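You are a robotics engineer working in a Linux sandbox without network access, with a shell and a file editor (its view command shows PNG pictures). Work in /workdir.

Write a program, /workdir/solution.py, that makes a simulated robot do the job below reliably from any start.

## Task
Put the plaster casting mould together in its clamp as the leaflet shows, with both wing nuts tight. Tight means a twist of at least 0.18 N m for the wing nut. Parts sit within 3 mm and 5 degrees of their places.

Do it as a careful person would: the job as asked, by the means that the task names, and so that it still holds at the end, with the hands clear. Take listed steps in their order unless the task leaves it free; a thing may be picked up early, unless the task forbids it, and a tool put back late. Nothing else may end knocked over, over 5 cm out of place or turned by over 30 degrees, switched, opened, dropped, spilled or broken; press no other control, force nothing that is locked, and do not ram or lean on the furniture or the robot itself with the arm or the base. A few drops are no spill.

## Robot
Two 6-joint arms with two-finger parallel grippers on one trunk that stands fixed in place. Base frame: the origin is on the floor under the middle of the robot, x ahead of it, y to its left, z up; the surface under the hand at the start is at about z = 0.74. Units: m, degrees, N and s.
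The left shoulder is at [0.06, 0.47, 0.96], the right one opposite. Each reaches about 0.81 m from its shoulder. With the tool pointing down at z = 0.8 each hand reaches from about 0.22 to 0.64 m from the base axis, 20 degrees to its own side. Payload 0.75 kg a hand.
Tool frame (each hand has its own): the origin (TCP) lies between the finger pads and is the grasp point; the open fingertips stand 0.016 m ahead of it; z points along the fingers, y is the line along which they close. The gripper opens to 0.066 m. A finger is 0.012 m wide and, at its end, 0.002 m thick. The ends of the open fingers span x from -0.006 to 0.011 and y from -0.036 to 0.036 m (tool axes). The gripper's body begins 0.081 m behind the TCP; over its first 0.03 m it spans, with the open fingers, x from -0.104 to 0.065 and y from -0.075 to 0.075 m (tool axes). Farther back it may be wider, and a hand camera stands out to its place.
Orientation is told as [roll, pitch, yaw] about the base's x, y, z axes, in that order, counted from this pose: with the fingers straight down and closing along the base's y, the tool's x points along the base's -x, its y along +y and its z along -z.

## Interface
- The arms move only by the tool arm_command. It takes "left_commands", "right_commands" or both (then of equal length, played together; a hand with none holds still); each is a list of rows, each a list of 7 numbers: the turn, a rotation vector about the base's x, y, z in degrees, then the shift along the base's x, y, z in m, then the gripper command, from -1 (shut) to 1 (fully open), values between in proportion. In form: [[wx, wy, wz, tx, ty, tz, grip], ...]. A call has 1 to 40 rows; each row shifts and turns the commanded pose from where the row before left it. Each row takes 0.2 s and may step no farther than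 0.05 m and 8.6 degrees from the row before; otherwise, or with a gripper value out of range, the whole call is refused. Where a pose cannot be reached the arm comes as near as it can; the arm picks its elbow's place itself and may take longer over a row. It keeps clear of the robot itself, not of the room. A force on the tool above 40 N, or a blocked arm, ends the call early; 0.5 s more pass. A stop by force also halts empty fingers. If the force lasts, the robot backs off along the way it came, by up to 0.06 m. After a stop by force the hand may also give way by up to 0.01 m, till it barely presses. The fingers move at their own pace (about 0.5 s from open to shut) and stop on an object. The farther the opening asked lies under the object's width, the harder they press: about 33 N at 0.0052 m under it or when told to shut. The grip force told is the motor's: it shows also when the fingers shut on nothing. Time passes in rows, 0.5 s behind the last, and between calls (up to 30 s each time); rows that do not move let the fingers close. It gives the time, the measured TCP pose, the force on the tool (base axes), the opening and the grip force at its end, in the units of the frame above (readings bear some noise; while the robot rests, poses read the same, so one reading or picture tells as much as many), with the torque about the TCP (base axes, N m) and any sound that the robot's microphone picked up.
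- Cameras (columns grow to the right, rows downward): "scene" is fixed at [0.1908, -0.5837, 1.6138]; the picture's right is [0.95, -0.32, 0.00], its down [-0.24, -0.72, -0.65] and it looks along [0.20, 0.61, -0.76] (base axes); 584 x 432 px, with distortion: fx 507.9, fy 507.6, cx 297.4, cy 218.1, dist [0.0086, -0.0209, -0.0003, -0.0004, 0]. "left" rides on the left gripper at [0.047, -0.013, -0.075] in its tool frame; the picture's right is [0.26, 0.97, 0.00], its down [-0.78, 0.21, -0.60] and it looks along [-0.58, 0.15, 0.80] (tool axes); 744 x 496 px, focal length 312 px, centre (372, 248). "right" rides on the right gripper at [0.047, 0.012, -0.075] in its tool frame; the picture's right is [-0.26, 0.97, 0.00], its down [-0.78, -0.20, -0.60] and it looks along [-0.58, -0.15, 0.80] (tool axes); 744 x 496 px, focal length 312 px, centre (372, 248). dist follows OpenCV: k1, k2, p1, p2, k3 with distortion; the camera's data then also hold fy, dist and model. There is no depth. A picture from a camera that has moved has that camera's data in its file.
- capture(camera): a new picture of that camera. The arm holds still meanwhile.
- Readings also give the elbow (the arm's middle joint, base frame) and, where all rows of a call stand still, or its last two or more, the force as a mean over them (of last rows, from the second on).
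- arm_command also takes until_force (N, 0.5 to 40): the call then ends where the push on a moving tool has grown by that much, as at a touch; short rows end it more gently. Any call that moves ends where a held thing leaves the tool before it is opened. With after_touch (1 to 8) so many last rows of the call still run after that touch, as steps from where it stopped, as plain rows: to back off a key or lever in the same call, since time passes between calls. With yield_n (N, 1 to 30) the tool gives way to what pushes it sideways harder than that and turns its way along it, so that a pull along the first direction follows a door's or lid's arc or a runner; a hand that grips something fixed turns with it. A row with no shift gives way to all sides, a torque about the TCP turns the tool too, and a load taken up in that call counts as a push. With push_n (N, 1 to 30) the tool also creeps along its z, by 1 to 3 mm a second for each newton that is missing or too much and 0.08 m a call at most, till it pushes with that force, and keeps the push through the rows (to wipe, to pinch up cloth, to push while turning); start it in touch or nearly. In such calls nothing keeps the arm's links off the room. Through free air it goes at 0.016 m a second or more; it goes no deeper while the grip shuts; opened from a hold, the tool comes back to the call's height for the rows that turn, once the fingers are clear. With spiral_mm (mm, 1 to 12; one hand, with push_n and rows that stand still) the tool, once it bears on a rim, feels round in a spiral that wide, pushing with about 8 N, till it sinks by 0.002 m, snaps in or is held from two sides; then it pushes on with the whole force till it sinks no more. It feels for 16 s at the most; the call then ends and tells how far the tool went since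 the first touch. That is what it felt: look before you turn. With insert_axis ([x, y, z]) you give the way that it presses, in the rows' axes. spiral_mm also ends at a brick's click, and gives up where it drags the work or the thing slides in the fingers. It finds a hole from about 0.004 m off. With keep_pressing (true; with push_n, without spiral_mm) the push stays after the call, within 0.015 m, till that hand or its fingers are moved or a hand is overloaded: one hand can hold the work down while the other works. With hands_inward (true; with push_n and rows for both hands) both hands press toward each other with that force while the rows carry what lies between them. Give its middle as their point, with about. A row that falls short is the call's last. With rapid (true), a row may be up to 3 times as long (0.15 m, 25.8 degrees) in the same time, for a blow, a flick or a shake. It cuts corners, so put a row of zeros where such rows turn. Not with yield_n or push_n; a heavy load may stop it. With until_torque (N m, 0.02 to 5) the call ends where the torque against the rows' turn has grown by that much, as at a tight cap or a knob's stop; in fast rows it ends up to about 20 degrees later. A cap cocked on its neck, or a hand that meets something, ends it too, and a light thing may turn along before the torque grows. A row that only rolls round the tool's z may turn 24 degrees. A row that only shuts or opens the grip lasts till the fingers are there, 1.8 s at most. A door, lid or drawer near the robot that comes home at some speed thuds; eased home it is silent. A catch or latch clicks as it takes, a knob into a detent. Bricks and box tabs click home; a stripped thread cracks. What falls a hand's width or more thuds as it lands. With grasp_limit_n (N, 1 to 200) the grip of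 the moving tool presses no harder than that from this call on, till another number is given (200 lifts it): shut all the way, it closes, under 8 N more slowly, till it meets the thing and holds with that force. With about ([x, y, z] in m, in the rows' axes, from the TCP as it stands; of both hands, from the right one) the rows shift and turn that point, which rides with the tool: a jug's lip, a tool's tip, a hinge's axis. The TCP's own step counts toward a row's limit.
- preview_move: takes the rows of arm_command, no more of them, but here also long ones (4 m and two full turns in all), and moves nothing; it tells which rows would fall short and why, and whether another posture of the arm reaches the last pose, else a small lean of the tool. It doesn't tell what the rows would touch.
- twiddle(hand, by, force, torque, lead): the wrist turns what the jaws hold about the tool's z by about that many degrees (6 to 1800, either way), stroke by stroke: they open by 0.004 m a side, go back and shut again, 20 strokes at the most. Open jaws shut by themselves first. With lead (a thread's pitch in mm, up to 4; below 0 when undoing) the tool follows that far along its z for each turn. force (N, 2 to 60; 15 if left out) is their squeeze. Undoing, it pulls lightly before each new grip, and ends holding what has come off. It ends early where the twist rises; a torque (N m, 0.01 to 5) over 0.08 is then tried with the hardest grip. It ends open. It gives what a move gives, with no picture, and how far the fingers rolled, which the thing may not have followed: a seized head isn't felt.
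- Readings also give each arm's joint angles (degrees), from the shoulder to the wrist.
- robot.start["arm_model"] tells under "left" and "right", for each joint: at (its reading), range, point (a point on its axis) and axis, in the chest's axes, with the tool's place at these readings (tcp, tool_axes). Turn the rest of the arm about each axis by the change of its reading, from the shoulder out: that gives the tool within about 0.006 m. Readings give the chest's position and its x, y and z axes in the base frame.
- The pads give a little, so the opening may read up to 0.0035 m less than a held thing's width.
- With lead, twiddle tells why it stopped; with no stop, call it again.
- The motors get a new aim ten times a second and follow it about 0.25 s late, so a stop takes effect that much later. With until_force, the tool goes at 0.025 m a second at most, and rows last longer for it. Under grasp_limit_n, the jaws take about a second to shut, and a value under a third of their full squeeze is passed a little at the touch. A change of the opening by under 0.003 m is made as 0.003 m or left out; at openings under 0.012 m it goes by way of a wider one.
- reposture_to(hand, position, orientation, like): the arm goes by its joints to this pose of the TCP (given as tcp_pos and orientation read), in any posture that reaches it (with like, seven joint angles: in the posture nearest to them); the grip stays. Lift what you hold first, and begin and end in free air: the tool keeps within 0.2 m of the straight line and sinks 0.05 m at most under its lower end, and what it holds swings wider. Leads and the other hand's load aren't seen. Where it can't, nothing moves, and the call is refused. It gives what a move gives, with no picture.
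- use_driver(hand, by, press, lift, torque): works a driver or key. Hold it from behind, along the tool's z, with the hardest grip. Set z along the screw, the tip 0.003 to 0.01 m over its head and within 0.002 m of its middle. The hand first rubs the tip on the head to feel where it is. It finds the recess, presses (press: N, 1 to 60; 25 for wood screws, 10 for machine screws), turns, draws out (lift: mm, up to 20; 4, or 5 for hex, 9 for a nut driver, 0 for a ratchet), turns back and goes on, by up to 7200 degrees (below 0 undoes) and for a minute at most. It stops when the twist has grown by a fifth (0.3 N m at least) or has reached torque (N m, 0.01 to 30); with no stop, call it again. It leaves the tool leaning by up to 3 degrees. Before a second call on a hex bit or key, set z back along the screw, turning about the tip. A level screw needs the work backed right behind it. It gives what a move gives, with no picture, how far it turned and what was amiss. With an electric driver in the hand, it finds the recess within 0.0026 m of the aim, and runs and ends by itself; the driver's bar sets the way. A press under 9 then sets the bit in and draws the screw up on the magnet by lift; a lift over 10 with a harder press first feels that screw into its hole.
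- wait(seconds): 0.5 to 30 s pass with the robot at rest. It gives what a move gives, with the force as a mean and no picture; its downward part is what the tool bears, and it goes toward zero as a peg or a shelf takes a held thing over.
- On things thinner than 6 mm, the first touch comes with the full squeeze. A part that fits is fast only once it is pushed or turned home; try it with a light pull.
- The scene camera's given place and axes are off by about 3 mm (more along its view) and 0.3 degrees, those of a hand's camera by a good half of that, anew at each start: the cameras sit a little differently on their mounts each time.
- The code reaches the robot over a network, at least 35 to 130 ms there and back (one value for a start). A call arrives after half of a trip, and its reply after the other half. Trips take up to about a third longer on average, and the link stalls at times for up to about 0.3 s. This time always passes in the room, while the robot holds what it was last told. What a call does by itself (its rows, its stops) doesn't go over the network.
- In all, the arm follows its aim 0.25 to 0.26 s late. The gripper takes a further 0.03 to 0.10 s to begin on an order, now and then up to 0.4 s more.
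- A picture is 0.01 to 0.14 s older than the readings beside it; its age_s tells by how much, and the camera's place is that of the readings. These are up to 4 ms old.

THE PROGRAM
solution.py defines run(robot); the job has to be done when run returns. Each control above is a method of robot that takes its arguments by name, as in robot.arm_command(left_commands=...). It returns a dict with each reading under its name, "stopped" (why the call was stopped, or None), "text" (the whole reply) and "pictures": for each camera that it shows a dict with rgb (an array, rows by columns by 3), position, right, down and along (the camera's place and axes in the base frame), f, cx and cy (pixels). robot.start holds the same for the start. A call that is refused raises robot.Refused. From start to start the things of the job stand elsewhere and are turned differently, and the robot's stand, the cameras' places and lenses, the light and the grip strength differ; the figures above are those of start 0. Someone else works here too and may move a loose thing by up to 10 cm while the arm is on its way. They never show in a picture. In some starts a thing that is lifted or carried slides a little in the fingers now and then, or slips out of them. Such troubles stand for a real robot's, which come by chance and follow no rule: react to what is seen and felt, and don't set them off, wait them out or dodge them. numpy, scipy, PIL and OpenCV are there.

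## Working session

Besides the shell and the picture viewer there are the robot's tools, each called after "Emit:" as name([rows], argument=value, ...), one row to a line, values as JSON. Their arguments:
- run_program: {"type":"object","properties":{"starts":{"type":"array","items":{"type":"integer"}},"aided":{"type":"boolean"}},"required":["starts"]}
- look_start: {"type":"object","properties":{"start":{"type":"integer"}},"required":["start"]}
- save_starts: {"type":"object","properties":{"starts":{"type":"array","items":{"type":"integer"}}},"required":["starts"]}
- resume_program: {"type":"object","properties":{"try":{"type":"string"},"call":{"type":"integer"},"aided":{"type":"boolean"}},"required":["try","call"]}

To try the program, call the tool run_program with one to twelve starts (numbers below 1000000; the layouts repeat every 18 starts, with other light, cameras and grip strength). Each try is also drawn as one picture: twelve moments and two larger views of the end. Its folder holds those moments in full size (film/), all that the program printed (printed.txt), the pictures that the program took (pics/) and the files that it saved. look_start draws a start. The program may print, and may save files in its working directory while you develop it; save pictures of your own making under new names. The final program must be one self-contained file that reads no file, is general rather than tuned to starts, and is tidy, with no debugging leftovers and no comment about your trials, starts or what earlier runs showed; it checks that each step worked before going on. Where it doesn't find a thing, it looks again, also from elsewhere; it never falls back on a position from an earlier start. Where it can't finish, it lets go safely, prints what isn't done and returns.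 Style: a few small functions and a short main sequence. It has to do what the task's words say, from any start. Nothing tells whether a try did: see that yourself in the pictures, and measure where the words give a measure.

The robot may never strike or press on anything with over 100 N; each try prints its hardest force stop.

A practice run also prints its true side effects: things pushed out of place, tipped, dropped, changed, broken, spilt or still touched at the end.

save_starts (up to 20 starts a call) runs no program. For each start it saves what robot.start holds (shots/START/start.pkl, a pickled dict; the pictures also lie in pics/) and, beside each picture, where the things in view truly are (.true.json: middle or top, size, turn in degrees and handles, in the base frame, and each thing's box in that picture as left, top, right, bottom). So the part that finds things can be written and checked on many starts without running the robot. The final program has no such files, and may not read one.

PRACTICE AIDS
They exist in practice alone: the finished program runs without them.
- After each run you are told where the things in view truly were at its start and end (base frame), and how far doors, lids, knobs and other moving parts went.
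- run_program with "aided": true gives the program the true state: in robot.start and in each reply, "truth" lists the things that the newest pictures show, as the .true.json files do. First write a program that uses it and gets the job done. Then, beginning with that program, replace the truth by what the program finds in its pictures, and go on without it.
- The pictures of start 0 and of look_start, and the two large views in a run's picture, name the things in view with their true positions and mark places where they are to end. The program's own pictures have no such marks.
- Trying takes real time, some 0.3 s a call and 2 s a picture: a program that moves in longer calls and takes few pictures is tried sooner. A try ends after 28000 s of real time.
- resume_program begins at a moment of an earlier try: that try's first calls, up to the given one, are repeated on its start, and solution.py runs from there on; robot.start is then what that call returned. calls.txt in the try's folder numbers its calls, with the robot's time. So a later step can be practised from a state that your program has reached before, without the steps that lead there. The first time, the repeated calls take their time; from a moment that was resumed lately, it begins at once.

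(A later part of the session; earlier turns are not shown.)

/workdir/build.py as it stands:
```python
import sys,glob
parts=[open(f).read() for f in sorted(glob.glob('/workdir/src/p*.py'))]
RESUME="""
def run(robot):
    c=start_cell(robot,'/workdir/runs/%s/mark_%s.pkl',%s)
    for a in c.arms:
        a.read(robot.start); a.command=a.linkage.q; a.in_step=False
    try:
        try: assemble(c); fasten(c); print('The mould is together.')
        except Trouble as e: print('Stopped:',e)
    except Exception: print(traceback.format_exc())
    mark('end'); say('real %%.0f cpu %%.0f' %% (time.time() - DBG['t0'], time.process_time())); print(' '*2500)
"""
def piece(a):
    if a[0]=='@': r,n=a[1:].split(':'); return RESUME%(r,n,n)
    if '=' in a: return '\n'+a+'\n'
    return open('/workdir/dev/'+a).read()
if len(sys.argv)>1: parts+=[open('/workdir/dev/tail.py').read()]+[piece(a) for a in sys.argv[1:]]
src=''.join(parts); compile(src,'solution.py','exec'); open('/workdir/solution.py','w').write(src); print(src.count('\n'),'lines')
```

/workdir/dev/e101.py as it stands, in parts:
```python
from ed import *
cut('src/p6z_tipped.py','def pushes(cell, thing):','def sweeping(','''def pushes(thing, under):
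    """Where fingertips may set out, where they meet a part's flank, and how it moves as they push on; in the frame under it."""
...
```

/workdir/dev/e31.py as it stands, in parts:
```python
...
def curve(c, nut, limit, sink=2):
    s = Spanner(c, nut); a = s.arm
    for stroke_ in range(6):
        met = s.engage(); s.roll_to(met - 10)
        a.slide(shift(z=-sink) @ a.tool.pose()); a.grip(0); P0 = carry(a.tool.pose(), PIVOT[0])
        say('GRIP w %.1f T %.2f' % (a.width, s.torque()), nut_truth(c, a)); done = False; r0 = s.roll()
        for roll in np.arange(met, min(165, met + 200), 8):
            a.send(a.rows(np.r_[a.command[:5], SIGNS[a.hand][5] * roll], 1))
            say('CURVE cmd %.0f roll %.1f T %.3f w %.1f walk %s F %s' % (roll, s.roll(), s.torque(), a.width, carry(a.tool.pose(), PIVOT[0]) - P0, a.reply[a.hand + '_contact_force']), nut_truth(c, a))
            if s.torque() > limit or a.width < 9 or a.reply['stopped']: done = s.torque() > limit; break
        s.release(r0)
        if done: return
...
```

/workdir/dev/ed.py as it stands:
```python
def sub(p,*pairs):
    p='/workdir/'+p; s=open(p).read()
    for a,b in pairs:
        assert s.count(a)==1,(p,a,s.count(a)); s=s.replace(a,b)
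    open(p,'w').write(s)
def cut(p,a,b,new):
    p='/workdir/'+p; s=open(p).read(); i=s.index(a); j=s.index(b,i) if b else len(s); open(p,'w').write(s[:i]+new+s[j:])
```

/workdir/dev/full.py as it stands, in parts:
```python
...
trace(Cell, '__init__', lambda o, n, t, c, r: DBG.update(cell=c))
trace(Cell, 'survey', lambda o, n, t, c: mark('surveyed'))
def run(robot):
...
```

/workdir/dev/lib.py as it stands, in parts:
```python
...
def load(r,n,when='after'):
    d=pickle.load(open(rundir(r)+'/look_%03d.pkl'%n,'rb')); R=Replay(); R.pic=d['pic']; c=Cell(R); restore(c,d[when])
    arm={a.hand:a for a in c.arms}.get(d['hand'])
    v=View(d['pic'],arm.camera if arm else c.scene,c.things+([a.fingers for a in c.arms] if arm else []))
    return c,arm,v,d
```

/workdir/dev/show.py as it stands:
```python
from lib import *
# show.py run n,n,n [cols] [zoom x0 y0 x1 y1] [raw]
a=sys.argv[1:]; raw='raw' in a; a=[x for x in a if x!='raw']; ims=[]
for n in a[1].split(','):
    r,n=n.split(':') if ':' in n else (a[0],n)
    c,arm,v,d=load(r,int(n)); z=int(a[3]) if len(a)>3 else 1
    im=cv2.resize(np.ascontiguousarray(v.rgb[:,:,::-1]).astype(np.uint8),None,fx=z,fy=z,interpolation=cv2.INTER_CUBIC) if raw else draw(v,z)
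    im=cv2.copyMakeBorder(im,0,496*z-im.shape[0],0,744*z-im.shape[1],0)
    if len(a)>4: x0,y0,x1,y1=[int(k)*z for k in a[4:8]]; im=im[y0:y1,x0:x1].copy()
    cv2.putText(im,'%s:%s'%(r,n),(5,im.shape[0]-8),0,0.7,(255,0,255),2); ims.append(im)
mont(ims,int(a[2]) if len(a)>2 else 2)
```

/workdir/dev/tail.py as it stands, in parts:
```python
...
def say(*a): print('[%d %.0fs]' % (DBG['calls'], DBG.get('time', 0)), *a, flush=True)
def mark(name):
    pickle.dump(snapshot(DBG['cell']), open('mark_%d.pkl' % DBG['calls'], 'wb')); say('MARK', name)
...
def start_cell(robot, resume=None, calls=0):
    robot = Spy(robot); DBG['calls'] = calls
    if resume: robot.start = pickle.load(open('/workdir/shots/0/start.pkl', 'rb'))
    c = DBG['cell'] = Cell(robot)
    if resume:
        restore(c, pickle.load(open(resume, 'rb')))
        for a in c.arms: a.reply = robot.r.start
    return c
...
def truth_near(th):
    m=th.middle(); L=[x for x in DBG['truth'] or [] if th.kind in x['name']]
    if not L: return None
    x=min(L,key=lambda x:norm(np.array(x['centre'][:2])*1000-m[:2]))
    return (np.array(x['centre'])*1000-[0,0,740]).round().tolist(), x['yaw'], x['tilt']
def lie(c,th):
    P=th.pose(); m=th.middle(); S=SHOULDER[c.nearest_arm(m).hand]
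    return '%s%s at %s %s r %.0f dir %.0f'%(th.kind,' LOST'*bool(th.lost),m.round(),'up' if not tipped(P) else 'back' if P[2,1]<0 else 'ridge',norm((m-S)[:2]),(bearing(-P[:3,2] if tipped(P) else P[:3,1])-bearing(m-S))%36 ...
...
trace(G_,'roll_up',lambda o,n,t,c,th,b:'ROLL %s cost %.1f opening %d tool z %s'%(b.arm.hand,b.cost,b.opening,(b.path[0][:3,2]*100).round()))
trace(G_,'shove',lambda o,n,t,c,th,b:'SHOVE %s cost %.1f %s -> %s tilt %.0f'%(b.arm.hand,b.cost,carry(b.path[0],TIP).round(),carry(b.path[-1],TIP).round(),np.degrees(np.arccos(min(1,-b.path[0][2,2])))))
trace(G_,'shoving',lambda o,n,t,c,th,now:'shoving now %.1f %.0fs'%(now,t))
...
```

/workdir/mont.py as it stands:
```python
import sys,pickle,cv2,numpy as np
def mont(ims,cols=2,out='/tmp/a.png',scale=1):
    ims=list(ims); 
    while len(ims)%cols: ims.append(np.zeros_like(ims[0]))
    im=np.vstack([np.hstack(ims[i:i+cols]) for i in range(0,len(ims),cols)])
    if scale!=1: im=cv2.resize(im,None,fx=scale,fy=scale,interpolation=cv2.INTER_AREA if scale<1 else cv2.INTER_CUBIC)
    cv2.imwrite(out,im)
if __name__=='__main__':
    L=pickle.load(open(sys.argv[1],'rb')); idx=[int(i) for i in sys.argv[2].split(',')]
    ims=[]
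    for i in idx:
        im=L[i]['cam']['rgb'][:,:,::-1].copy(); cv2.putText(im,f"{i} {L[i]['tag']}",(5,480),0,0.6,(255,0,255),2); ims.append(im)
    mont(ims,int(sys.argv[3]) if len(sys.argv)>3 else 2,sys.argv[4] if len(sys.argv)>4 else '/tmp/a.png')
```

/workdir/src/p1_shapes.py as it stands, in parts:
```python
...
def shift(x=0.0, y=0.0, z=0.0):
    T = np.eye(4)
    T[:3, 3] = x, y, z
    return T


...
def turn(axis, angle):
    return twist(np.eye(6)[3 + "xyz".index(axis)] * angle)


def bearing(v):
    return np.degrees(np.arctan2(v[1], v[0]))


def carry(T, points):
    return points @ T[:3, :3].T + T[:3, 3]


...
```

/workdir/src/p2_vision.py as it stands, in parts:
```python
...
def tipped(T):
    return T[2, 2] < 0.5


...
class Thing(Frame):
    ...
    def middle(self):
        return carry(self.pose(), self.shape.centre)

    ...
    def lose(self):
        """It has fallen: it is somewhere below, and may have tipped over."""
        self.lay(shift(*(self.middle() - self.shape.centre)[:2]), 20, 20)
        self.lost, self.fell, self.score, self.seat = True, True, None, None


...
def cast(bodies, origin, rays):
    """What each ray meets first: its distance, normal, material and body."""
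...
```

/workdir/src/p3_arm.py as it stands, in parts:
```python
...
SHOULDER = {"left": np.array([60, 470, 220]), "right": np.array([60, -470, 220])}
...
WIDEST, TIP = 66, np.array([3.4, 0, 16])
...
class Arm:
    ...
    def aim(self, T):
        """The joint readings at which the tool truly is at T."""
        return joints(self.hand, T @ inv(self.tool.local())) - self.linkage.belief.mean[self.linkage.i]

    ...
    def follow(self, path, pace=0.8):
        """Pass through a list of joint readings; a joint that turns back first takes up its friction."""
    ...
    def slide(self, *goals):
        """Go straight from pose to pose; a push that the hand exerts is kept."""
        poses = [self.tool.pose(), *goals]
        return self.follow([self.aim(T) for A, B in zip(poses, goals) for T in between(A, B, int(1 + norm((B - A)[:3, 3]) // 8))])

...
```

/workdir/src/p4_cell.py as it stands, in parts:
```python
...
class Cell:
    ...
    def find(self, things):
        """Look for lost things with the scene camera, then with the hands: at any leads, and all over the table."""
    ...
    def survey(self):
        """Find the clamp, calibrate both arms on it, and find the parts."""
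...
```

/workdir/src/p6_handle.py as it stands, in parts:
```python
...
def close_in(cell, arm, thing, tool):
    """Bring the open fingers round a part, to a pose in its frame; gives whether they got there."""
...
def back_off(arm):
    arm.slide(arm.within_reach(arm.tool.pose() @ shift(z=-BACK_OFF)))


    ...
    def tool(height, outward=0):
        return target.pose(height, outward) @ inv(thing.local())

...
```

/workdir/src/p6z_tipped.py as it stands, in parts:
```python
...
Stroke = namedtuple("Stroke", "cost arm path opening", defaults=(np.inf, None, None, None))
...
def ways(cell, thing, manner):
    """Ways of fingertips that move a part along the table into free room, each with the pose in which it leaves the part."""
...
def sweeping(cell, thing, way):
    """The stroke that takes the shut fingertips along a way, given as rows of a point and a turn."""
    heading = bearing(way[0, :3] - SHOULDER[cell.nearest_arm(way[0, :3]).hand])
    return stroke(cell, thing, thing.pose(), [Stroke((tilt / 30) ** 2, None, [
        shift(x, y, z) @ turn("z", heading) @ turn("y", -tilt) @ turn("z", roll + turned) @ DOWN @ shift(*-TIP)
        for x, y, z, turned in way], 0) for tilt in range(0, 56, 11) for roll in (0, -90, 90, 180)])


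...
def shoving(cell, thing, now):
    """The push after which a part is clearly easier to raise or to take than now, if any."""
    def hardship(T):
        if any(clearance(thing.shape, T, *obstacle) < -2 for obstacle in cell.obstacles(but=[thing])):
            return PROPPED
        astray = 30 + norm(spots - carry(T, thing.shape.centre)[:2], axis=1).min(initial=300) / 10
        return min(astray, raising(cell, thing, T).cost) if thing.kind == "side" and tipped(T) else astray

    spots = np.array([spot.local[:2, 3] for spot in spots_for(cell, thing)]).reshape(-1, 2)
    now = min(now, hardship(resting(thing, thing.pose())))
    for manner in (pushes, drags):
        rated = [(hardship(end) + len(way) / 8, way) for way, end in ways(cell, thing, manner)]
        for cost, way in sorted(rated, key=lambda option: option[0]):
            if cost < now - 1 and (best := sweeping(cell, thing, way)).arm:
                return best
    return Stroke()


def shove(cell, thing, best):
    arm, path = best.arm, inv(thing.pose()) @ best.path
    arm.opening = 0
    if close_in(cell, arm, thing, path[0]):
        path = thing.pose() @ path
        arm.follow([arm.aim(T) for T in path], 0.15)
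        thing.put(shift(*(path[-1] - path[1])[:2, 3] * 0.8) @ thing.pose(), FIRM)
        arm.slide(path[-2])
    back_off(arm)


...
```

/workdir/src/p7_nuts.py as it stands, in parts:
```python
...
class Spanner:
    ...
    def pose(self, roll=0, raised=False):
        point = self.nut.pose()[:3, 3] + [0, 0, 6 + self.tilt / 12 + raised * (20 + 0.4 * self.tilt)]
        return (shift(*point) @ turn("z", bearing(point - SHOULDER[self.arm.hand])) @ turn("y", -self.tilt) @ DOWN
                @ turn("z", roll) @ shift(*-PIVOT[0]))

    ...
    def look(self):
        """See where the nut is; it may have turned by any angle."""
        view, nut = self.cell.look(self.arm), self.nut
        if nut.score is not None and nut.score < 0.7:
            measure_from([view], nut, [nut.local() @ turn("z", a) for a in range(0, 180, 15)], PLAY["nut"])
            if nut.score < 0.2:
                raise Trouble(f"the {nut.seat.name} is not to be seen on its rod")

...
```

```bash
cd /workdir; cut -c1-200 runs/072_start154/printed.txt | grep -v "^ *$"
```

```text
[263 565s] look 1 scene cl69 le83 fo70 co79 ba94 si91 si87 si88 si96 nu50 nu?0  2.0s
[263 565s] RESCUE side at [586.   1.  24.] ridge r 704 dir 222
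[263 565s] shoving now inf 3s
[267 576s] look 2 right cl43 le83 si68 nu? jump [-0.4  1.   0.5  0.2  0.   0.1] 0.4s
[269 578s]   settle 2 calls miss [ 0.8 -0.5  3.7] max 1.6 q [45. 49. 72. -2. 28. 88.]
[270 578s] look 3 right cl57 le83 si64 nu? jump [-0.7  0.2 -1.3 -0.1  0.2 -0.2] 0.3s
[272 581s]   settle 2 calls miss [ 0.5 -0.8 -0.7] max 1.0 q [45. 53. 67. -2. 28. 89.]
[275 590s] SHOVE right cost 1.7 [526. -14.  25.] -> [586. -38.  25.] tilt 33
[278 596s] look 4 scene cl69 le83 fo69 co80 ba94 si93 si87 si? si96 nu53 nu?8  10.1s
[281 612s] look 5 right cl76 le83 fo77 ba99 si98 si96 si98 si100 nu62 nu? jump [ 0.1 -0.7 -0.5 -0.1 -0.3  0. ] 30.7s
[281 612s] RESCUED True side at [602.  -2.  19.] ridge r 716 dir 156
[281 612s] MARK rescued
[281 612s] RESCUE side at [602.  -2.  19.] ridge r 716 dir 156
[281 612s] shoving now inf 2s
[285 649s] look 6 right le83 si89 nu? jump [ 0.6  1.3 -0.  -0.   0.1  0. ] 0.2s
[286 650s]   settle 1 calls miss [ 1.8  0.1 -1. ] max 1.9 q [42. 51. 70. -1. 27. 87.]
[287 650s] look 7 right le83 si73 nu? jump [ 0.2  0.9  0.  -0.   0.1  0. ] 0.2s
[288 652s]   settle 1 calls miss [ 0.6 -0.6  1.1] max 1.0 q [42. 56. 64. -1. 27. 87.]
[291 659s] SHOVE right cost 1.8 [550. -31.   9.] -> [583. -33.   9.] tilt 33
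[293 664s] look 8 scene cl71 le83 fo70 co79 ba92 si90 si89 si? si96 nu?46 nu?0  9.8s
[296 680s] look 9 left cl55 le83 si77 si95 si91 nu? nu100 jump [-1.4 -0.5 -0.4 -0.1  0.  -0. ] 8.2s
[296 680s] RESCUED True side at [615.   6.  11.] ridge r 723 dir 63
[296 680s] MARK rescued
[296 680s] RESCUE side at [615.   6.  11.] ridge r 723 dir 63
[296 680s] shoving now inf 2s
[296 680s] RESCUED False side at [615.   6.  11.] ridge r 723 dir 63
[296 680s] MARK rescued
[296 680s] RESCUE side at [615.   6.  11.] ridge r 723 dir 63
[296 680s] shoving now inf 2s
[296 680s] RESCUED False side at [615.   6.  11.] ridge r 723 dir 63
[296 680s] MARK rescued
[298 697s] look 10 scene cl71 le83 fo70 co79 ba93 si94 si87 si? si96 nu?49 nu?0  10.0s
[301 712s] look 11 left cl68 le83 si80 si91 si95 nu? nu94 jump [-0.1  0.5 -0.7 -0.   0.2 -0.1] 9.1s
[301 712s] RESCUE side at [615.   7.  11.] ridge r 723 dir 63
[301 712s] shoving now inf 2s
[301 712s] RESCUED False side at [615.   7.  11.] ridge r 723 dir 63
[301 712s] MARK rescued
[304 729s] look 12 scene cl70 le83 fo70 co80 ba94 si92 si89 si? si96 nu?49 nu?0  9.5s
[307 744s] look 13 left cl65 le83 si77 si91 si95 nu? nu92 jump [ 0.3 -0.  -0.1 -0.   0.1 -0.1] 9.2s
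[307 744s] RESCUE side at [615.   7.  11.] ridge r 723 dir 63
[307 744s] shoving now inf 2s
[307 744s] RESCUED False side at [615.   7.  11.] ridge r 723 dir 63
[307 744s] MARK rescued
Stopped: the front side could not be put in place
[307 744s] MARK end
[307 744s] real 576 cpu 113
```

```bash
cd /workdir/dev; cat > e102.py <<'E'
from ed import *
cut('src/p6z_tipped.py','    for manner in (pushes, drags):','def shove(','''    rated = [(hardship(end) + len(way) / 8 + extra, way)
             for manner, extra in ((pushes, 0), (drags, 2)) for way, end in ways(cell, thing, manner)]
    strokes = (sweeping(cell, thing, way) for cost, way in sorted(rated, key=lambda option: option[0]) if cost < now - 1)
    return next((s for s in strokes if s.arm), Stroke())


''')
E
python e102.py; cd ..; python build.py drop.py "DROP['p']=0" @071_start154:258
```

```text
2081 lines
```

Emit:
resume_program(try="071_start154", call=258, aided=true)

```text
start 154: the program ran to its end; ended at 1019 s after 99 calls; force stops 0; side effects: none; picture: runs/073_start154/film.png
truly, at the start (base frame, m): mould foot middle [0.395, 0.312, 0.754], turned 6.0 degrees; mould side middle [0.518, -0.118, 0.775], turned 153.0 degrees; mould side middle [0.319, -0.031, 0.775], turned -29.0 degrees; mould side middle [0.625, 0.009, 0.775], turned 161.0 degrees; mould side middle [0.547, -0.284, 0.775], turned 32.0 degrees; pouring collar middle [0.409, 0.492, 0.751], turned 150.0 degrees; clamp bar middle [0.619, 0.442, 0.746], turned 97.0 degrees; wing nut middle [0.473, -0.222, 0.75], turned 94.0 degrees; wing nut middle [0.59, 0.094, 0.75], turned 59.0 degrees
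truly, at the end (base frame, m): mould foot middle [0.486, 0.101, 0.772], turned 0.0 degrees; mould side middle [0.486, 0.071, 0.807], turned 0.0 degrees; mould side middle [0.516, 0.101, 0.807], turned 90.0 degrees; mould side middle [0.601, 0.004, 0.758], turned 113.0 degrees; mould side middle [0.485, 0.131, 0.807], turned 180.0 degrees; pouring collar middle [0.409, 0.492, 0.751], turned 150.0 degrees; clamp bar middle [0.619, 0.442, 0.746], turned 97.0 degrees; wing nut middle [0.473, -0.222, 0.75], turned 94.0 degrees; wing nut middle [0.535, 0.301, 0.75], turned 31.0 degrees; leaflet middle [0.823, 0.026, 0.873], turned -81.0 degrees
```

```bash
cd /workdir; cut -c1-200 runs/073_start154/printed.txt | grep -v "^ *$" | head -70
```

```text
[263 565s] look 1 scene cl71 le83 fo70 co80 ba94 si92 si87 si89 si96 nu?47 nu?0  1.9s
[263 565s] RESCUE side at [586.   1.  24.] ridge r 704 dir 222
[263 565s] shoving now inf 3s
[267 577s] look 2 right cl43 le83 si70 nu? nu? jump [-0.3  1.2  0.4  0.2  0.   0.1] 0.3s
[269 579s]   settle 2 calls miss [0.6 0.  4.4] max 1.7 q [45. 49. 72. -2. 27. 89.]
[270 579s] look 3 right cl60 le83 si65 nu? nu? jump [-0.4  0.3 -1.1 -0.1  0.2 -0.3] 0.3s
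[273 582s]   settle 3 calls miss [ 0.7 -0.4  1. ] max 0.9 q [45. 53. 67. -2. 28. 89.]
[276 591s] SHOVE right cost 1.7 [526. -14.  25.] -> [586. -38.  25.] tilt 33
[279 597s] look 4 scene cl69 le83 fo69 co79 ba93 si93 si89 si? si96 nu?45 nu?0  11.0s
[282 614s] look 5 right cl71 le83 fo76 ba99 si98 si99 si98 si100 nu91 nu? jump [-0.3 -0.2 -0.6 -0.1 -0.2  0. ] 34.5s
[282 614s] RESCUED True side at [603.  -3.  19.] ridge r 716 dir 162
[282 614s] MARK rescued
[282 614s] RESCUE side at [603.  -3.  19.] ridge r 716 dir 162
[282 614s] shoving now inf 2s
[286 648s] look 6 right cl85 le83 ba93 si81 si98 nu? jump [-0.5  0.3 -0.4 -0.   0.  -0. ] 0.5s
[287 650s]   settle 1 calls miss [ 0.3  1.4 -1.4] max 1.5 q [42. 55. 60. -2. 22. -2.]
[288 650s] look 7 right cl85 le83 fo78 ba95 si63 si88 nu? jump [ 0.6  0.1 -0.3  0.2 -0.   0.1] 0.5s
[290 653s]   settle 2 calls miss [ 0.2 -1.5  1.5] max 1.6 q [42. 61. 51. -0. 25. -4.]
[293 660s] SHOVE right cost 3.2 [603.  -3.  45.] -> [618. -72.  23.] tilt 44
[295 665s] look 8 scene cl68 le83 fo70 co79 ba93 si91 si87 si? si96 nu?46 nu?0  10.6s
[298 682s] look 9 right cl72 le83 fo81 ba100 si96 si97 si98 nu86 nu? jump [ 0.6 -0.  -1.8 -0.  -0.  -0.1] 29.4s
[298 682s] RESCUED True side at [605.  -2.  20.] ridge r 718 dir 161
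[298 682s] MARK rescued
[298 682s] RESCUE side at [605.  -2.  20.] ridge r 718 dir 161
[298 682s] shoving now inf 2s
[302 717s] look 10 right cl83 le83 ba94 si85 si98 si65 nu? jump [-0.6  0.7 -0.   0.  -0.  -0. ] 0.5s
[303 719s]   settle 1 calls miss [ 1.3 -1.  -3. ] max 1.9 q [42. 55. 59.  0. 23. -3.]
[304 719s] look 11 right cl85 le83 ba94 si92 si64 nu? jump [-0.1  0.4 -0.6  0.2  0.1  0.1] 0.5s
[306 721s]   settle 2 calls miss [-1.1  0.3  1.1] max 1.2 q [42. 62. 49. -1. 26. -3.]
[309 730s] SHOVE right cost 3.3 [605.  -2.  46.] -> [622. -90.  24.] tilt 44
[311 735s] look 12 scene cl70 le83 fo70 co80 ba94 si92 si87 si? si96 nu?39 nu?0  10.1s
[314 750s] look 13 right cl72 le83 fo84 ba100 si94 si98 si98 nu? nu? jump [ 1.2 -0.6 -0.6 -0.1  0.2 -0. ] 26.6s
[314 750s] RESCUED True side at [605.  -0.  19.] ridge r 719 dir 161
[314 750s] MARK rescued
[314 750s] RESCUE side at [605.  -0.  19.] ridge r 719 dir 161
[314 750s] shoving now inf 1s
[318 783s] look 14 right cl82 le83 ba94 si82 si96 nu? nu? jump [-0.2  0.8 -0.3 -0.  -0.1  0. ] 0.4s
[319 785s]   settle 1 calls miss [ 0.9  0.4 -3. ] max 1.5 q [42. 55. 58. -1. 23. -2.]
[320 785s] look 15 right cl83 le83 ba94 si61 si94 nu? nu? jump [ 0.5 -0.  -0.4  0.1  0.   0.1] 0.4s
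[323 789s]   settle 3 calls miss [-0.  -1.3 -0.8] max 1.4 q [42. 62. 49. -0. 26. -4.]
[326 797s] SHOVE right cost 3.2 [605.  -0.  45.] -> [622. -89.  23.] tilt 44
[328 802s] look 16 scene cl67 le83 fo69 co80 ba93 si92 si89 si? si96 nu?50 nu?0  10.4s
[331 818s] look 17 right cl72 le83 fo81 ba100 si94 si99 si99 nu78 nu? jump [ 0.7 -0.5 -0.4  0.1  0.2 -0. ] 28.5s
[331 818s] RESCUED True side at [605.   1.  19.] ridge r 719 dir 241
[331 818s] MARK rescued
[331 818s] RESCUE side at [605.   1.  19.] ridge r 719 dir 241
[331 818s] shoving now inf 2s
[331 818s] RESCUED False side at [605.   1.  19.] ridge r 719 dir 241
[331 818s] MARK rescued
[331 818s] RESCUE side at [605.   1.  19.] ridge r 719 dir 241
[331 818s] shoving now inf 2s
[331 818s] RESCUED False side at [605.   1.  19.] ridge r 719 dir 241
[331 818s] MARK rescued
[334 854s] look 18 scene cl71 le83 fo70 co80 ba93 si92 si87 si? si96 nu?40 nu?15  10.1s
[337 870s] look 19 left cl84 le83 si67 si93 si100 nu? nu86 jump [-1.9 -0.  -0.7  0.   0.2 -0. ] 26.7s
[337 870s] RESCUE side at [604.   4.  20.] ridge r 717 dir 242
[337 870s] shoving now inf 2s
[337 870s] RESCUED False side at [604.   4.  20.] ridge r 717 dir 242
[337 870s] MARK rescued
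[340 904s] look 20 scene cl72 le83 fo70 co80 ba93 si92 si87 si? si96 nu?45 nu?0  11.3s
[343 921s] look 21 left cl58 le83 si70 si? si100 nu? nu85 jump [ 0.4 -1.8  0.5 -0.3 -0.1 -0.1] 31.9s
[346 954s] look 22 left cl71 le83 fo50 si98 si96 si? si97 nu? jump [ 0.7  0.5 -0.3  0.2  0.  -0. ] 33.5s
[349 991s] look 23 left le83 si? nu? jump [-0.3 -0.3  0.5  0.1  0.1 -0.1] 4.5s
[354 1007s] look 24 right cl75 le83 co89 si? nu? nu97 jump [ 0.7  0.9 -0.5  0.1 -0.  -0.1] 8.1s
[357 1019s] look 25 right cl70 le83 fo89 si95 si98 si92 nu? jump [-0.4 -1.   0.2 -0.   0.1  0.2] 24.3s
[357 1019s] RESCUE side at [605.   1.  19.] ridge r 719 dir 241
[357 1019s] shoving now inf 2s
[357 1019s] RESCUED False side at [605.   1.  19.] ridge r 719 dir 241
[357 1019s] MARK rescued
Stopped: the front side could not be put in place
```

```bash
cd /workdir/dev; python show.py 73.154 3,5,7,9 2 1; python - <<'E'
from lib import *
for n in (5,9,17):
    c,arm,v,d=load('73.154',n)
    t=[t for t in c.parts if t.kind=='side' and not t.seat][0]
    print(t.pose(), [x for x in d['truth'] if 'side' in x['name'] and x['tilt']>5])
E
```

```text
[[ -0.4   0.1   0.9 567.8]
 [  0.8  -0.4   0.4  -4.3]
 [  0.4   0.9   0.1 -10.3]
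 [  0.    0.    0.    1. ]] [{'name': 'mould side', 'centre': [0.6, -0.001, 0.758], 'size': [0.09, 0.029, 0.07], 'yaw': 114.0, 'tilt': 93, 'foot_top_z': [0.725, 0.792]}]
[[ -0.4   0.1   0.9 569.1]
 [  0.8  -0.4   0.4  -2.5]
 [  0.4   0.9   0.1  -9.9]
 [  0.    0.    0.    1. ]] [{'name': 'mould side', 'centre': [0.601, 0.001, 0.758], 'size': [0.09, 0.029, 0.07], 'yaw': 114.0, 'tilt': 93, 'foot_top_z': [0.725, 0.792]}]
[[ -0.3   0.1   0.9 569.4]
 [  0.8  -0.4   0.4   1.2]
 [  0.4   0.9   0.1 -10.9]
 [  0.    0.    0.    1. ]] [{'name': 'mould side', 'centre': [0.601, 0.004, 0.758], 'size': [0.09, 0.029, 0.07], 'yaw': 113.0, 'tilt': 93, 'foot_top_z': [0.725, 0.792]}]
```

View /tmp/a.png

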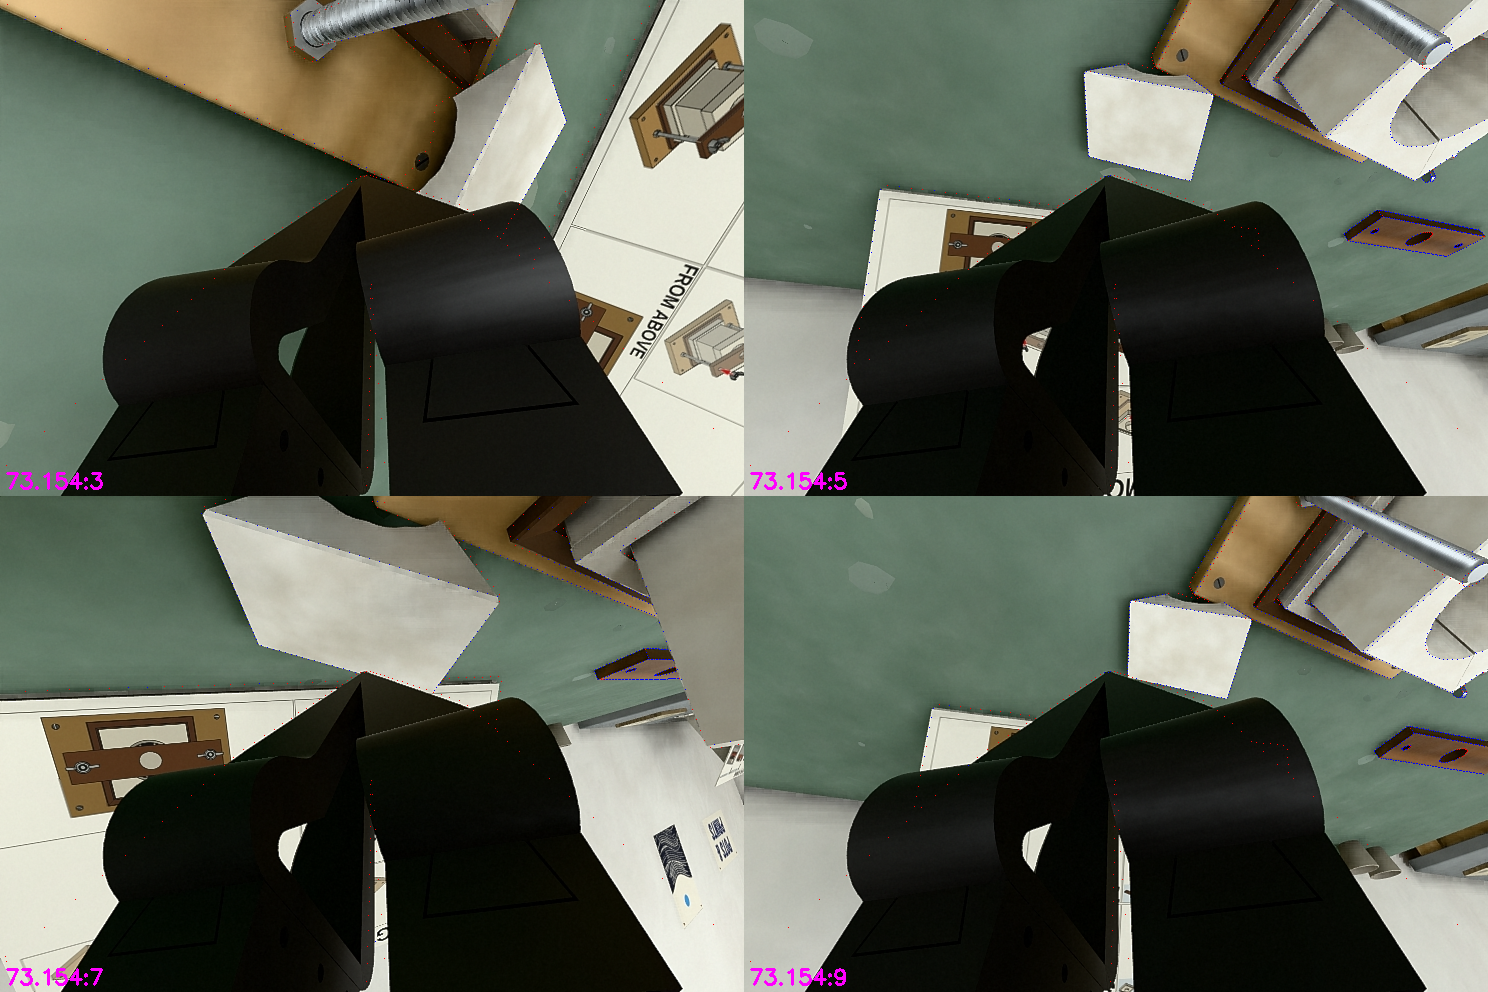

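```bash
cd /workdir/dev; cat > e103.py <<'E'
def run(robot):
    c=start_cell(robot)
    try:
        c.survey(); mark('surveyed'); c.margin=3
        sides=sorted([t for t in c.parts if t.kind=='side'],key=lambda t:t.middle()[1])[:2]
        for t,sgn in zip(sides,(1,-1)):
            T=t.pose(); top=carry(T,np.array([0,44.8 if sgn<0 else 29,62])); d=T[:3,1]*sgn
            s=sweeping(c,t,np.array([np.r_[top+d*w,0] for w in (-25,0,25,45)]))
            if not s.arm: say('no topple'); continue
            shove(c,t,s); t.lose(); c.find([t]); say('LIES',lie(c,t),truth_near(t))
            if t.lost or not tipped(t.pose()): continue
            for depth,rel in ((12,180),(24,90),(24,180),(12,270),(35,0)):
                m=t.middle(); h=200-cast([(t.shape,t.pose())],np.r_[m[:2],200],np.array([[0,0,-1.]]))[0][0]
                d=turn('z',rel+bearing(m-SHOULDER['right']))[:3,0]; p=np.r_[m[:2],h]
                way=np.array([np.r_[p+[0,0,10],0]]+[np.r_[p+d*w-[0,0,min(depth,h-5)],0] for w in range(0,61,10)])
                s=sweeping(c,t,way)
                if not s.arm: say('no drag',depth,rel); continue
                arm,path=s.arm,inv(t.pose())@s.path; arm.opening=0
                if close_in(c,arm,t,path[0]):
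                    path=shift(z=min(depth,h-5)-depth)@t.pose()@path; f0=np.array(arm.reply[arm.hand+'_contact_force'])
                    arm.follow([arm.aim(T) for T in path[1:2]],0.15); say('pressed',carry(arm.tool.pose(),TIP),np.array(arm.reply[arm.hand+'_contact_force'])-f0)
                    arm.follow([arm.aim(T@shift(0,0,0)) + (arm.aim(path[1])-arm.linkage.q)*0 for T in [shift(z=carry(arm.tool.pose(),TIP)[2]-carry(path[1],TIP)[2])@P for P in path[2:]]],0.15); say('dragged',carry(arm.tool.pose(),TIP),np.array(arm.reply[arm.hand+'_contact_force'])-f0)
                    arm.slide(shift(z=50)@arm.tool.pose())
                back_off(arm); c.look(arm)
                t.lose(); c.find([t]); say('DRAG',depth,rel,'tilt %.0f'%np.degrees(np.arccos(-s.path[0][2,2])),'asked',(d*60).round(),'went',(t.middle()-m).round(),lie(c,t))
    except Exception: print(traceback.format_exc())
    mark('end'); print(' '*2500)
E
cd ..; python build.py e103.py
```

```text
2064 lines
```

Emit:
run_program(starts=[152,156], aided=true)

```text
start 152: the program ran to its end; ended at 773 s after 233 calls; force stops 4, the hardest at 45 N; side effects: none; picture: runs/074_start152/film.png
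truly, at the start (base frame, m): mould foot middle [0.36, -0.131, 0.754], turned 132.0 degrees; mould side middle [0.608, -0.47, 0.775], turned -87.0 degrees; mould side middle [0.486, -0.381, 0.775], turned -140.0 degrees; mould side middle [0.679, -0.237, 0.775], turned 89.0 degrees; mould side middle [0.317, -0.313, 0.775], turned 153.0 degrees; pouring collar middle [0.445, 0.29, 0.751], turned -69.0 degrees; clamp bar middle [0.664, 0.297, 0.746], turned -163.0 degrees; wing nut middle [0.372, -0.409, 0.75], turned 32.0 degrees; wing nut middle [0.492, -0.271, 0.75], turned -156.0 degrees
truly, at the end (base frame, m): mould foot middle [0.36, -0.131, 0.754], turned 132.0 degrees; mould side middle [0.612, -0.475, 0.755], turned -92.0 degrees; mould side middle [0.508, -0.418, 0.751], turned -138.0 degrees; mould side middle [0.679, -0.237, 0.775], turned 89.0 degrees; mould side middle [0.317, -0.313, 0.775], turned 153.0 degrees; clamp bar middle [0.664, 0.297, 0.746], turned -163.0 degrees; wing nut middle [0.372, -0.409, 0.75], turned 32.0 degrees; wing nut middle [0.492, -0.271, 0.75], turned -156.0 degrees

start 156: the program ran to its end; ended at 693 s after 223 calls; force stops 1, the hardest at 41 N; side effects: none; picture: runs/074_start156/film.png
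truly, at the start (base frame, m): mould foot middle [0.393, 0.135, 0.754], turned -93.0 degrees; mould side middle [0.402, -0.267, 0.775], turned -141.0 degrees; mould side middle [0.329, -0.181, 0.775], turned 179.0 degrees; mould side middle [0.509, -0.277, 0.775], turned -68.0 degrees; mould side middle [0.72, -0.341, 0.775], turned -98.0 degrees; pouring collar middle [0.35, 0.292, 0.751], turned 39.0 degrees; clamp bar middle [0.613, 0.225, 0.746], turned -77.0 degrees; wing nut middle [0.444, -0.403, 0.75], turned 63.0 degrees; wing nut middle [0.42, 0.024, 0.75], turned -5.0 degrees
truly, at the end (base frame, m): mould foot middle [0.393, 0.135, 0.754], turned -93.0 degrees; mould side middle [0.402, -0.267, 0.775], turned -141.0 degrees; mould side middle [0.329, -0.181, 0.775], turned 179.0 degrees; mould side middle [0.559, -0.255, 0.751], turned -67.0 degrees; mould side middle [0.642, -0.351, 0.755], turned -99.0 degrees; pouring collar middle [0.35, 0.292, 0.751], turned 39.0 degrees; clamp bar middle [0.613, 0.225, 0.746], turned -77.0 degrees; wing nut middle [0.444, -0.403, 0.75], turned 63.0 degrees; wing nut middle [0.42, 0.024, 0.75], turned -5.0 degrees; leaflet middle [0.809, 0.007, 0.873], turned -84.0 degrees
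```

```bash
cd /workdir; for d in runs/074_*; do echo $d; grep -v "look\|settle\|^ *$" $d/printed.txt | cut -c1-200; done
```

```text
runs/074_start152
[25 61s] MARK surveyed
[36 78s] SHOVE right cost 0.1 [ 634. -467.   62.] -> [ 564. -470.   62.] tilt 0
[42 111s] LIES side at [ 560. -471.   15.] back r 500 dir 3 ([560.0, -472.0, 15.0], -87.0, 90)
[50 128s] pressed [ 561.4 -472.5   17.7] [-7.1 -1.7 14.4]
[51 131s] dragged [ 500.1 -470.4    7.1] [ 4.7 -1.1 -4.5]
[60 172s] DRAG 12 180 tilt 0 asked [-60.   0.   0.] went [-7.  1. -0.] side at [ 553. -470.   15.] back r 493 dir 3
[67 189s] pressed [ 558.1 -471.5   17.5] [-13.3  -1.7  29.3]
[68 193s] dragged [ 566.5 -436.3   18. ] [-3.4 -7.2 17.8]
[77 231s] DRAG 24 90 tilt 0 asked [ 0. 60.  0.] went [ 0. 53.  0.] side at [ 553. -417.   15.] back r 496 dir 4
[85 248s] pressed [ 557.7 -416.7   18. ] [-13.9  -1.4  27.1]
[86 251s] dragged [ 497.1 -426.2    6.9] [ 0.9  0.2 -1.3]
[94 291s] DRAG 24 180 tilt 0 asked [-60.  -6.   0.] went [-10.  -4.  -0.] side at [ 543. -421.   15.] back r 486 dir 359
[102 308s] pressed [ 545.9 -421.5   18.2] [-13.   -2.5  17.6]
[103 311s] dragged [ 557.6 -461.8   18.3] [-5.4  4.5 11.5]
[112 349s] DRAG 12 270 tilt 0 asked [  6. -60.   0.] went [  8. -52.   0.] side at [ 552. -473.   15.] back r 492 dir 358
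[120 368s] STOPPED stopped in row 6 (right hand): the force on the tool passed its limit at 40 N (the readings are from after the stop); the commanded pose is now the measured one
[120 368s] pressed [ 563.3 -473.6   19.4] [-0.3 -2.1 -0.9]
[121 372s] dragged [ 609.1 -473.8   18.6] [-12.5  -0.8   5.2]
[130 411s] DRAG 35 0 tilt 0 asked [60. -0.  0.] went [59. -1. -0.] side at [ 611. -474.   15.] back r 551 dir 358
[139 435s] SHOVE right cost 0.1 [ 459. -350.   62.] -> [ 504. -403.   62.] tilt 0
[145 469s] LIES side at [ 513. -417.   11.] ridge r 456 dir 122 ([515.0, -418.0, 11.0], -141.0, 95)
[153 489s] pressed [ 514.8 -417.2   25.2] [-9.8 -2.3 17. ]
[154 492s] dragged [ 462.5 -423.1   25.7] [ 6.3 -0.2  2.7]
[163 532s] DRAG 12 180 tilt 0 asked [-60.  -7.   0.] went [-53.  -6.   0.] side at [ 460. -423.   11.] ridge r 403 dir 122
[171 547s] STOPPED stopped in row 6 (right hand): the force on the tool passed its limit at 42 N (the readings are from after the stop); the commanded pose is now the measured one
[171 547s] pressed [ 464.3 -421.9   26.2] [-4.1 -0.4  5.3]
[172 550s] dragged [ 455.5 -371.1   26.3] [-10.6  -6.    9.9]
[181 588s] DRAG 24 90 tilt 0 asked [-7. 60.  0.] went [-7. 48.  0.] side at [ 453. -375.   11.] ridge r 405 dir 114
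[189 605s] STOPPED stopped in row 6 (right hand): the force on the tool passed its limit at 42 N (the readings are from after the stop); the commanded pose is now the measured one
[189 605s] pressed [ 460.3 -373.7   25.7] [-1.9 -0.9  4.4]
[190 608s] dragged [ 397.4 -388.4   27.8] [ 2.5 -0.2 -0.2]
[199 650s] DRAG 24 180 tilt 0 asked [-58. -14.   0.] went [-13.  -3.   0.] side at [ 441. -377.   11.] ridge r 392 dir 113
[206 665s] pressed [ 442.1 -377.2   25.3] [-11.7  -2.4  25.1]
[207 668s] dragged [ 461.7 -412.9   25.3] [-8.4  8.6 17.9]
[216 709s] DRAG 12 270 tilt 0 asked [ 14. -58.   0.] went [ 16. -46.   0.] side at [ 456. -424.   11.] ridge r 399 dir 119
[223 724s] STOPPED stopped in row 6 (right hand): the force on the tool passed its limit at 45 N (the readings are from after the stop); the commanded pose is now the measured one
[223 724s] pressed [ 455.9 -423.8   25.9] [-0.8  0.8 -0.5]
[224 728s] dragged [ 514.1 -417.2   25.2] [-10.   -1.1   2.2]
[233 773s] DRAG 35 0 tilt 0 asked [60.  7.  0.] went [50.  6. -0.] side at [ 506. -417.   11.] ridge r 449 dir 124
[233 773s] MARK end
runs/074_start156
[31 73s] MARK surveyed
[43 91s] SHOVE right cost 1.7 [ 741. -344.   62.] -> [ 672. -335.   62.] tilt 33
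[48 120s] LIES side at [ 664. -335.   15.] back r 619 dir 338 ([674.0, -335.0, 15.0], -99.0, 90)
[55 136s] pressed [ 668.6 -333.8   18.5] [ 4.5  0.6 11.1]
[56 139s] dragged [ 612.3 -345.7   19. ] [22.1  5.2  0.6]
[65 175s] DRAG 12 180 tilt 11 asked [-59. -13.   0.] went [-51. -11.  -0.] side at [ 613. -346.   15.] back r 567 dir 158
[73 192s] pressed [ 616.1 -345.    17.8] [-14.   -1.7  22.5]
[74 195s] dragged [ 618.2 -322.7   17.9] [-5.2 -5.6 16.3]
[83 231s] DRAG 24 90 tilt 0 asked [-13.  59.   0.] went [-11.  46.   0.] side at [ 602. -300.   15.] back r 568 dir 157
[91 249s] pressed [ 606.4 -298.9   17.2] [-15.7  -5.5  20.5]
[92 252s] dragged [ 553.3 -314.3   17.3] [9.5 3.2 4.7]
[100 287s] DRAG 24 180 tilt 0 asked [-57. -18.   0.] went [-44. -14.   0.] side at [ 558. -313.   15.] back r 522 dir 338
[108 303s] pressed [ 559.6 -314.2   17.8] [-8.8 -4.1 14.2]
[109 306s] dragged [ 574.3 -344.1   17.8] [-9.4  2.2 10.3]
[118 341s] DRAG 12 270 tilt 0 asked [ 18. -57.   0.] went [ 16. -49.  -0.] side at [ 574. -362.   15.] back r 525 dir 159
[127 360s] pressed [ 586.8 -360.    17.2] [-8.4 -1.2 29. ]
[128 364s] dragged [ 634.4 -350.3   17.5] [-9.6 -1.3 26.1]
[136 400s] DRAG 35 0 tilt 0 asked [59. 12.  0.] went [59. 12.  0.] side at [ 633. -350.   15.] back r 585 dir 339
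[145 421s] SHOVE right cost 0.1 [ 465. -291.   62.] -> [ 530. -265.   62.] tilt 0
[151 452s] LIES side at [ 547. -257.   11.] ridge r 531 dir 178 ([554.0, -259.0, 11.0], -68.0, 95)
[159 474s] pressed [ 546.7 -257.4   26. ] [-7.  -2.4 14.8]
[160 477s] dragged [ 498.1 -279.    26.2] [6.5 3.9 1.4]
[169 514s] DRAG 12 180 tilt 0 asked [-55. -24.   0.] went [-51. -23.  -0.] side at [ 495. -280.   11.] ridge r 475 dir 178
[178 534s] pressed [ 499.1 -277.5   25.1] [-15.8  -7.4  27.7]
[179 537s] dragged [ 497.8 -257.3   25.3] [ -4.6 -14.8  24.2]
[187 571s] DRAG 24 90 tilt 0 asked [-24.  55.   0.] went [-19.  49.   0.] side at [ 476. -231.   11.] ridge r 480 dir 174
[187 571s] no drag 24 180
[195 590s] pressed [ 477.1 -232.3   25.6] [-7.4 -4.9 16.4]
[196 593s] dragged [ 503.5 -264.7   25.4] [-6.7  2.9 11.1]
[205 631s] DRAG 12 270 tilt 0 asked [ 30. -52.   0.] went [ 26. -44.   0.] side at [ 502. -276.   11.] ridge r 483 dir 179
[213 653s] STOPPED stopped in row 7 (right hand): the force on the tool passed its limit at 41 N (the readings are from after the stop); the commanded pose is now the measured one
[213 653s] pressed [ 511.  -271.3   26.3] [-1.   0.7 -1.4]
[214 656s] dragged [ 555.1 -252.3   25.5] [-11.3  -4.7   3.8]
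[223 693s] DRAG 35 0 tilt 0 asked [55. 24.  0.] went [48. 21. -0.] side at [ 550. -254.   11.] ridge r 535 dir 179
[223 693s] MARK end
```

```bash
cd /workdir; ls; wc -l src/*.py; cat build.py
```

```text
base.py
build.py
dev
mont.py
old
pics
runs
shots
solution.py
src
start0
survey.py
topview.py
  215 src/p1_shapes.py
  492 src/p2_vision.py
  205 src/p3_arm.py
  186 src/p4_cell.py
  172 src/p5_plan.py
  327 src/p6_handle.py
  174 src/p6z_tipped.py
  135 src/p7_nuts.py
   29 src/p8_main.py
 1935 total
import sys,glob
parts=[open(f).read() for f in sorted(glob.glob('/workdir/src/p*.py'))]
RESUME="""
def run(robot):
    c=start_cell(robot,'/workdir/runs/%s/mark_%s.pkl',%s)
    for a in c.arms:
        a.read(robot.start); a.command=a.linkage.q; a.in_step=False
    try:
        try: assemble(c); fasten(c); print('The mould is together.')
        except Trouble as e: print('Stopped:',e)
    except Exception: print(traceback.format_exc())
    mark('end'); say('real %%.0f cpu %%.0f' %% (time.time() - DBG['t0'], time.process_time())); print(' '*2500)
"""
def piece(a):
    if a[0]=='@': r,n=a[1:].split(':'); return RESUME%(r,n,n)
    if '=' in a: return '\n'+a+'\n'
    return open('/workdir/dev/'+a).read()
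if len(sys.argv)>1: parts+=[open('/workdir/dev/tail.py').read()]+[piece(a) for a in sys.argv[1:]]
src=''.join(parts); compile(src,'solution.py','exec'); open('/workdir/solution.py','w').write(src); print(src.count('\n'),'lines')
```

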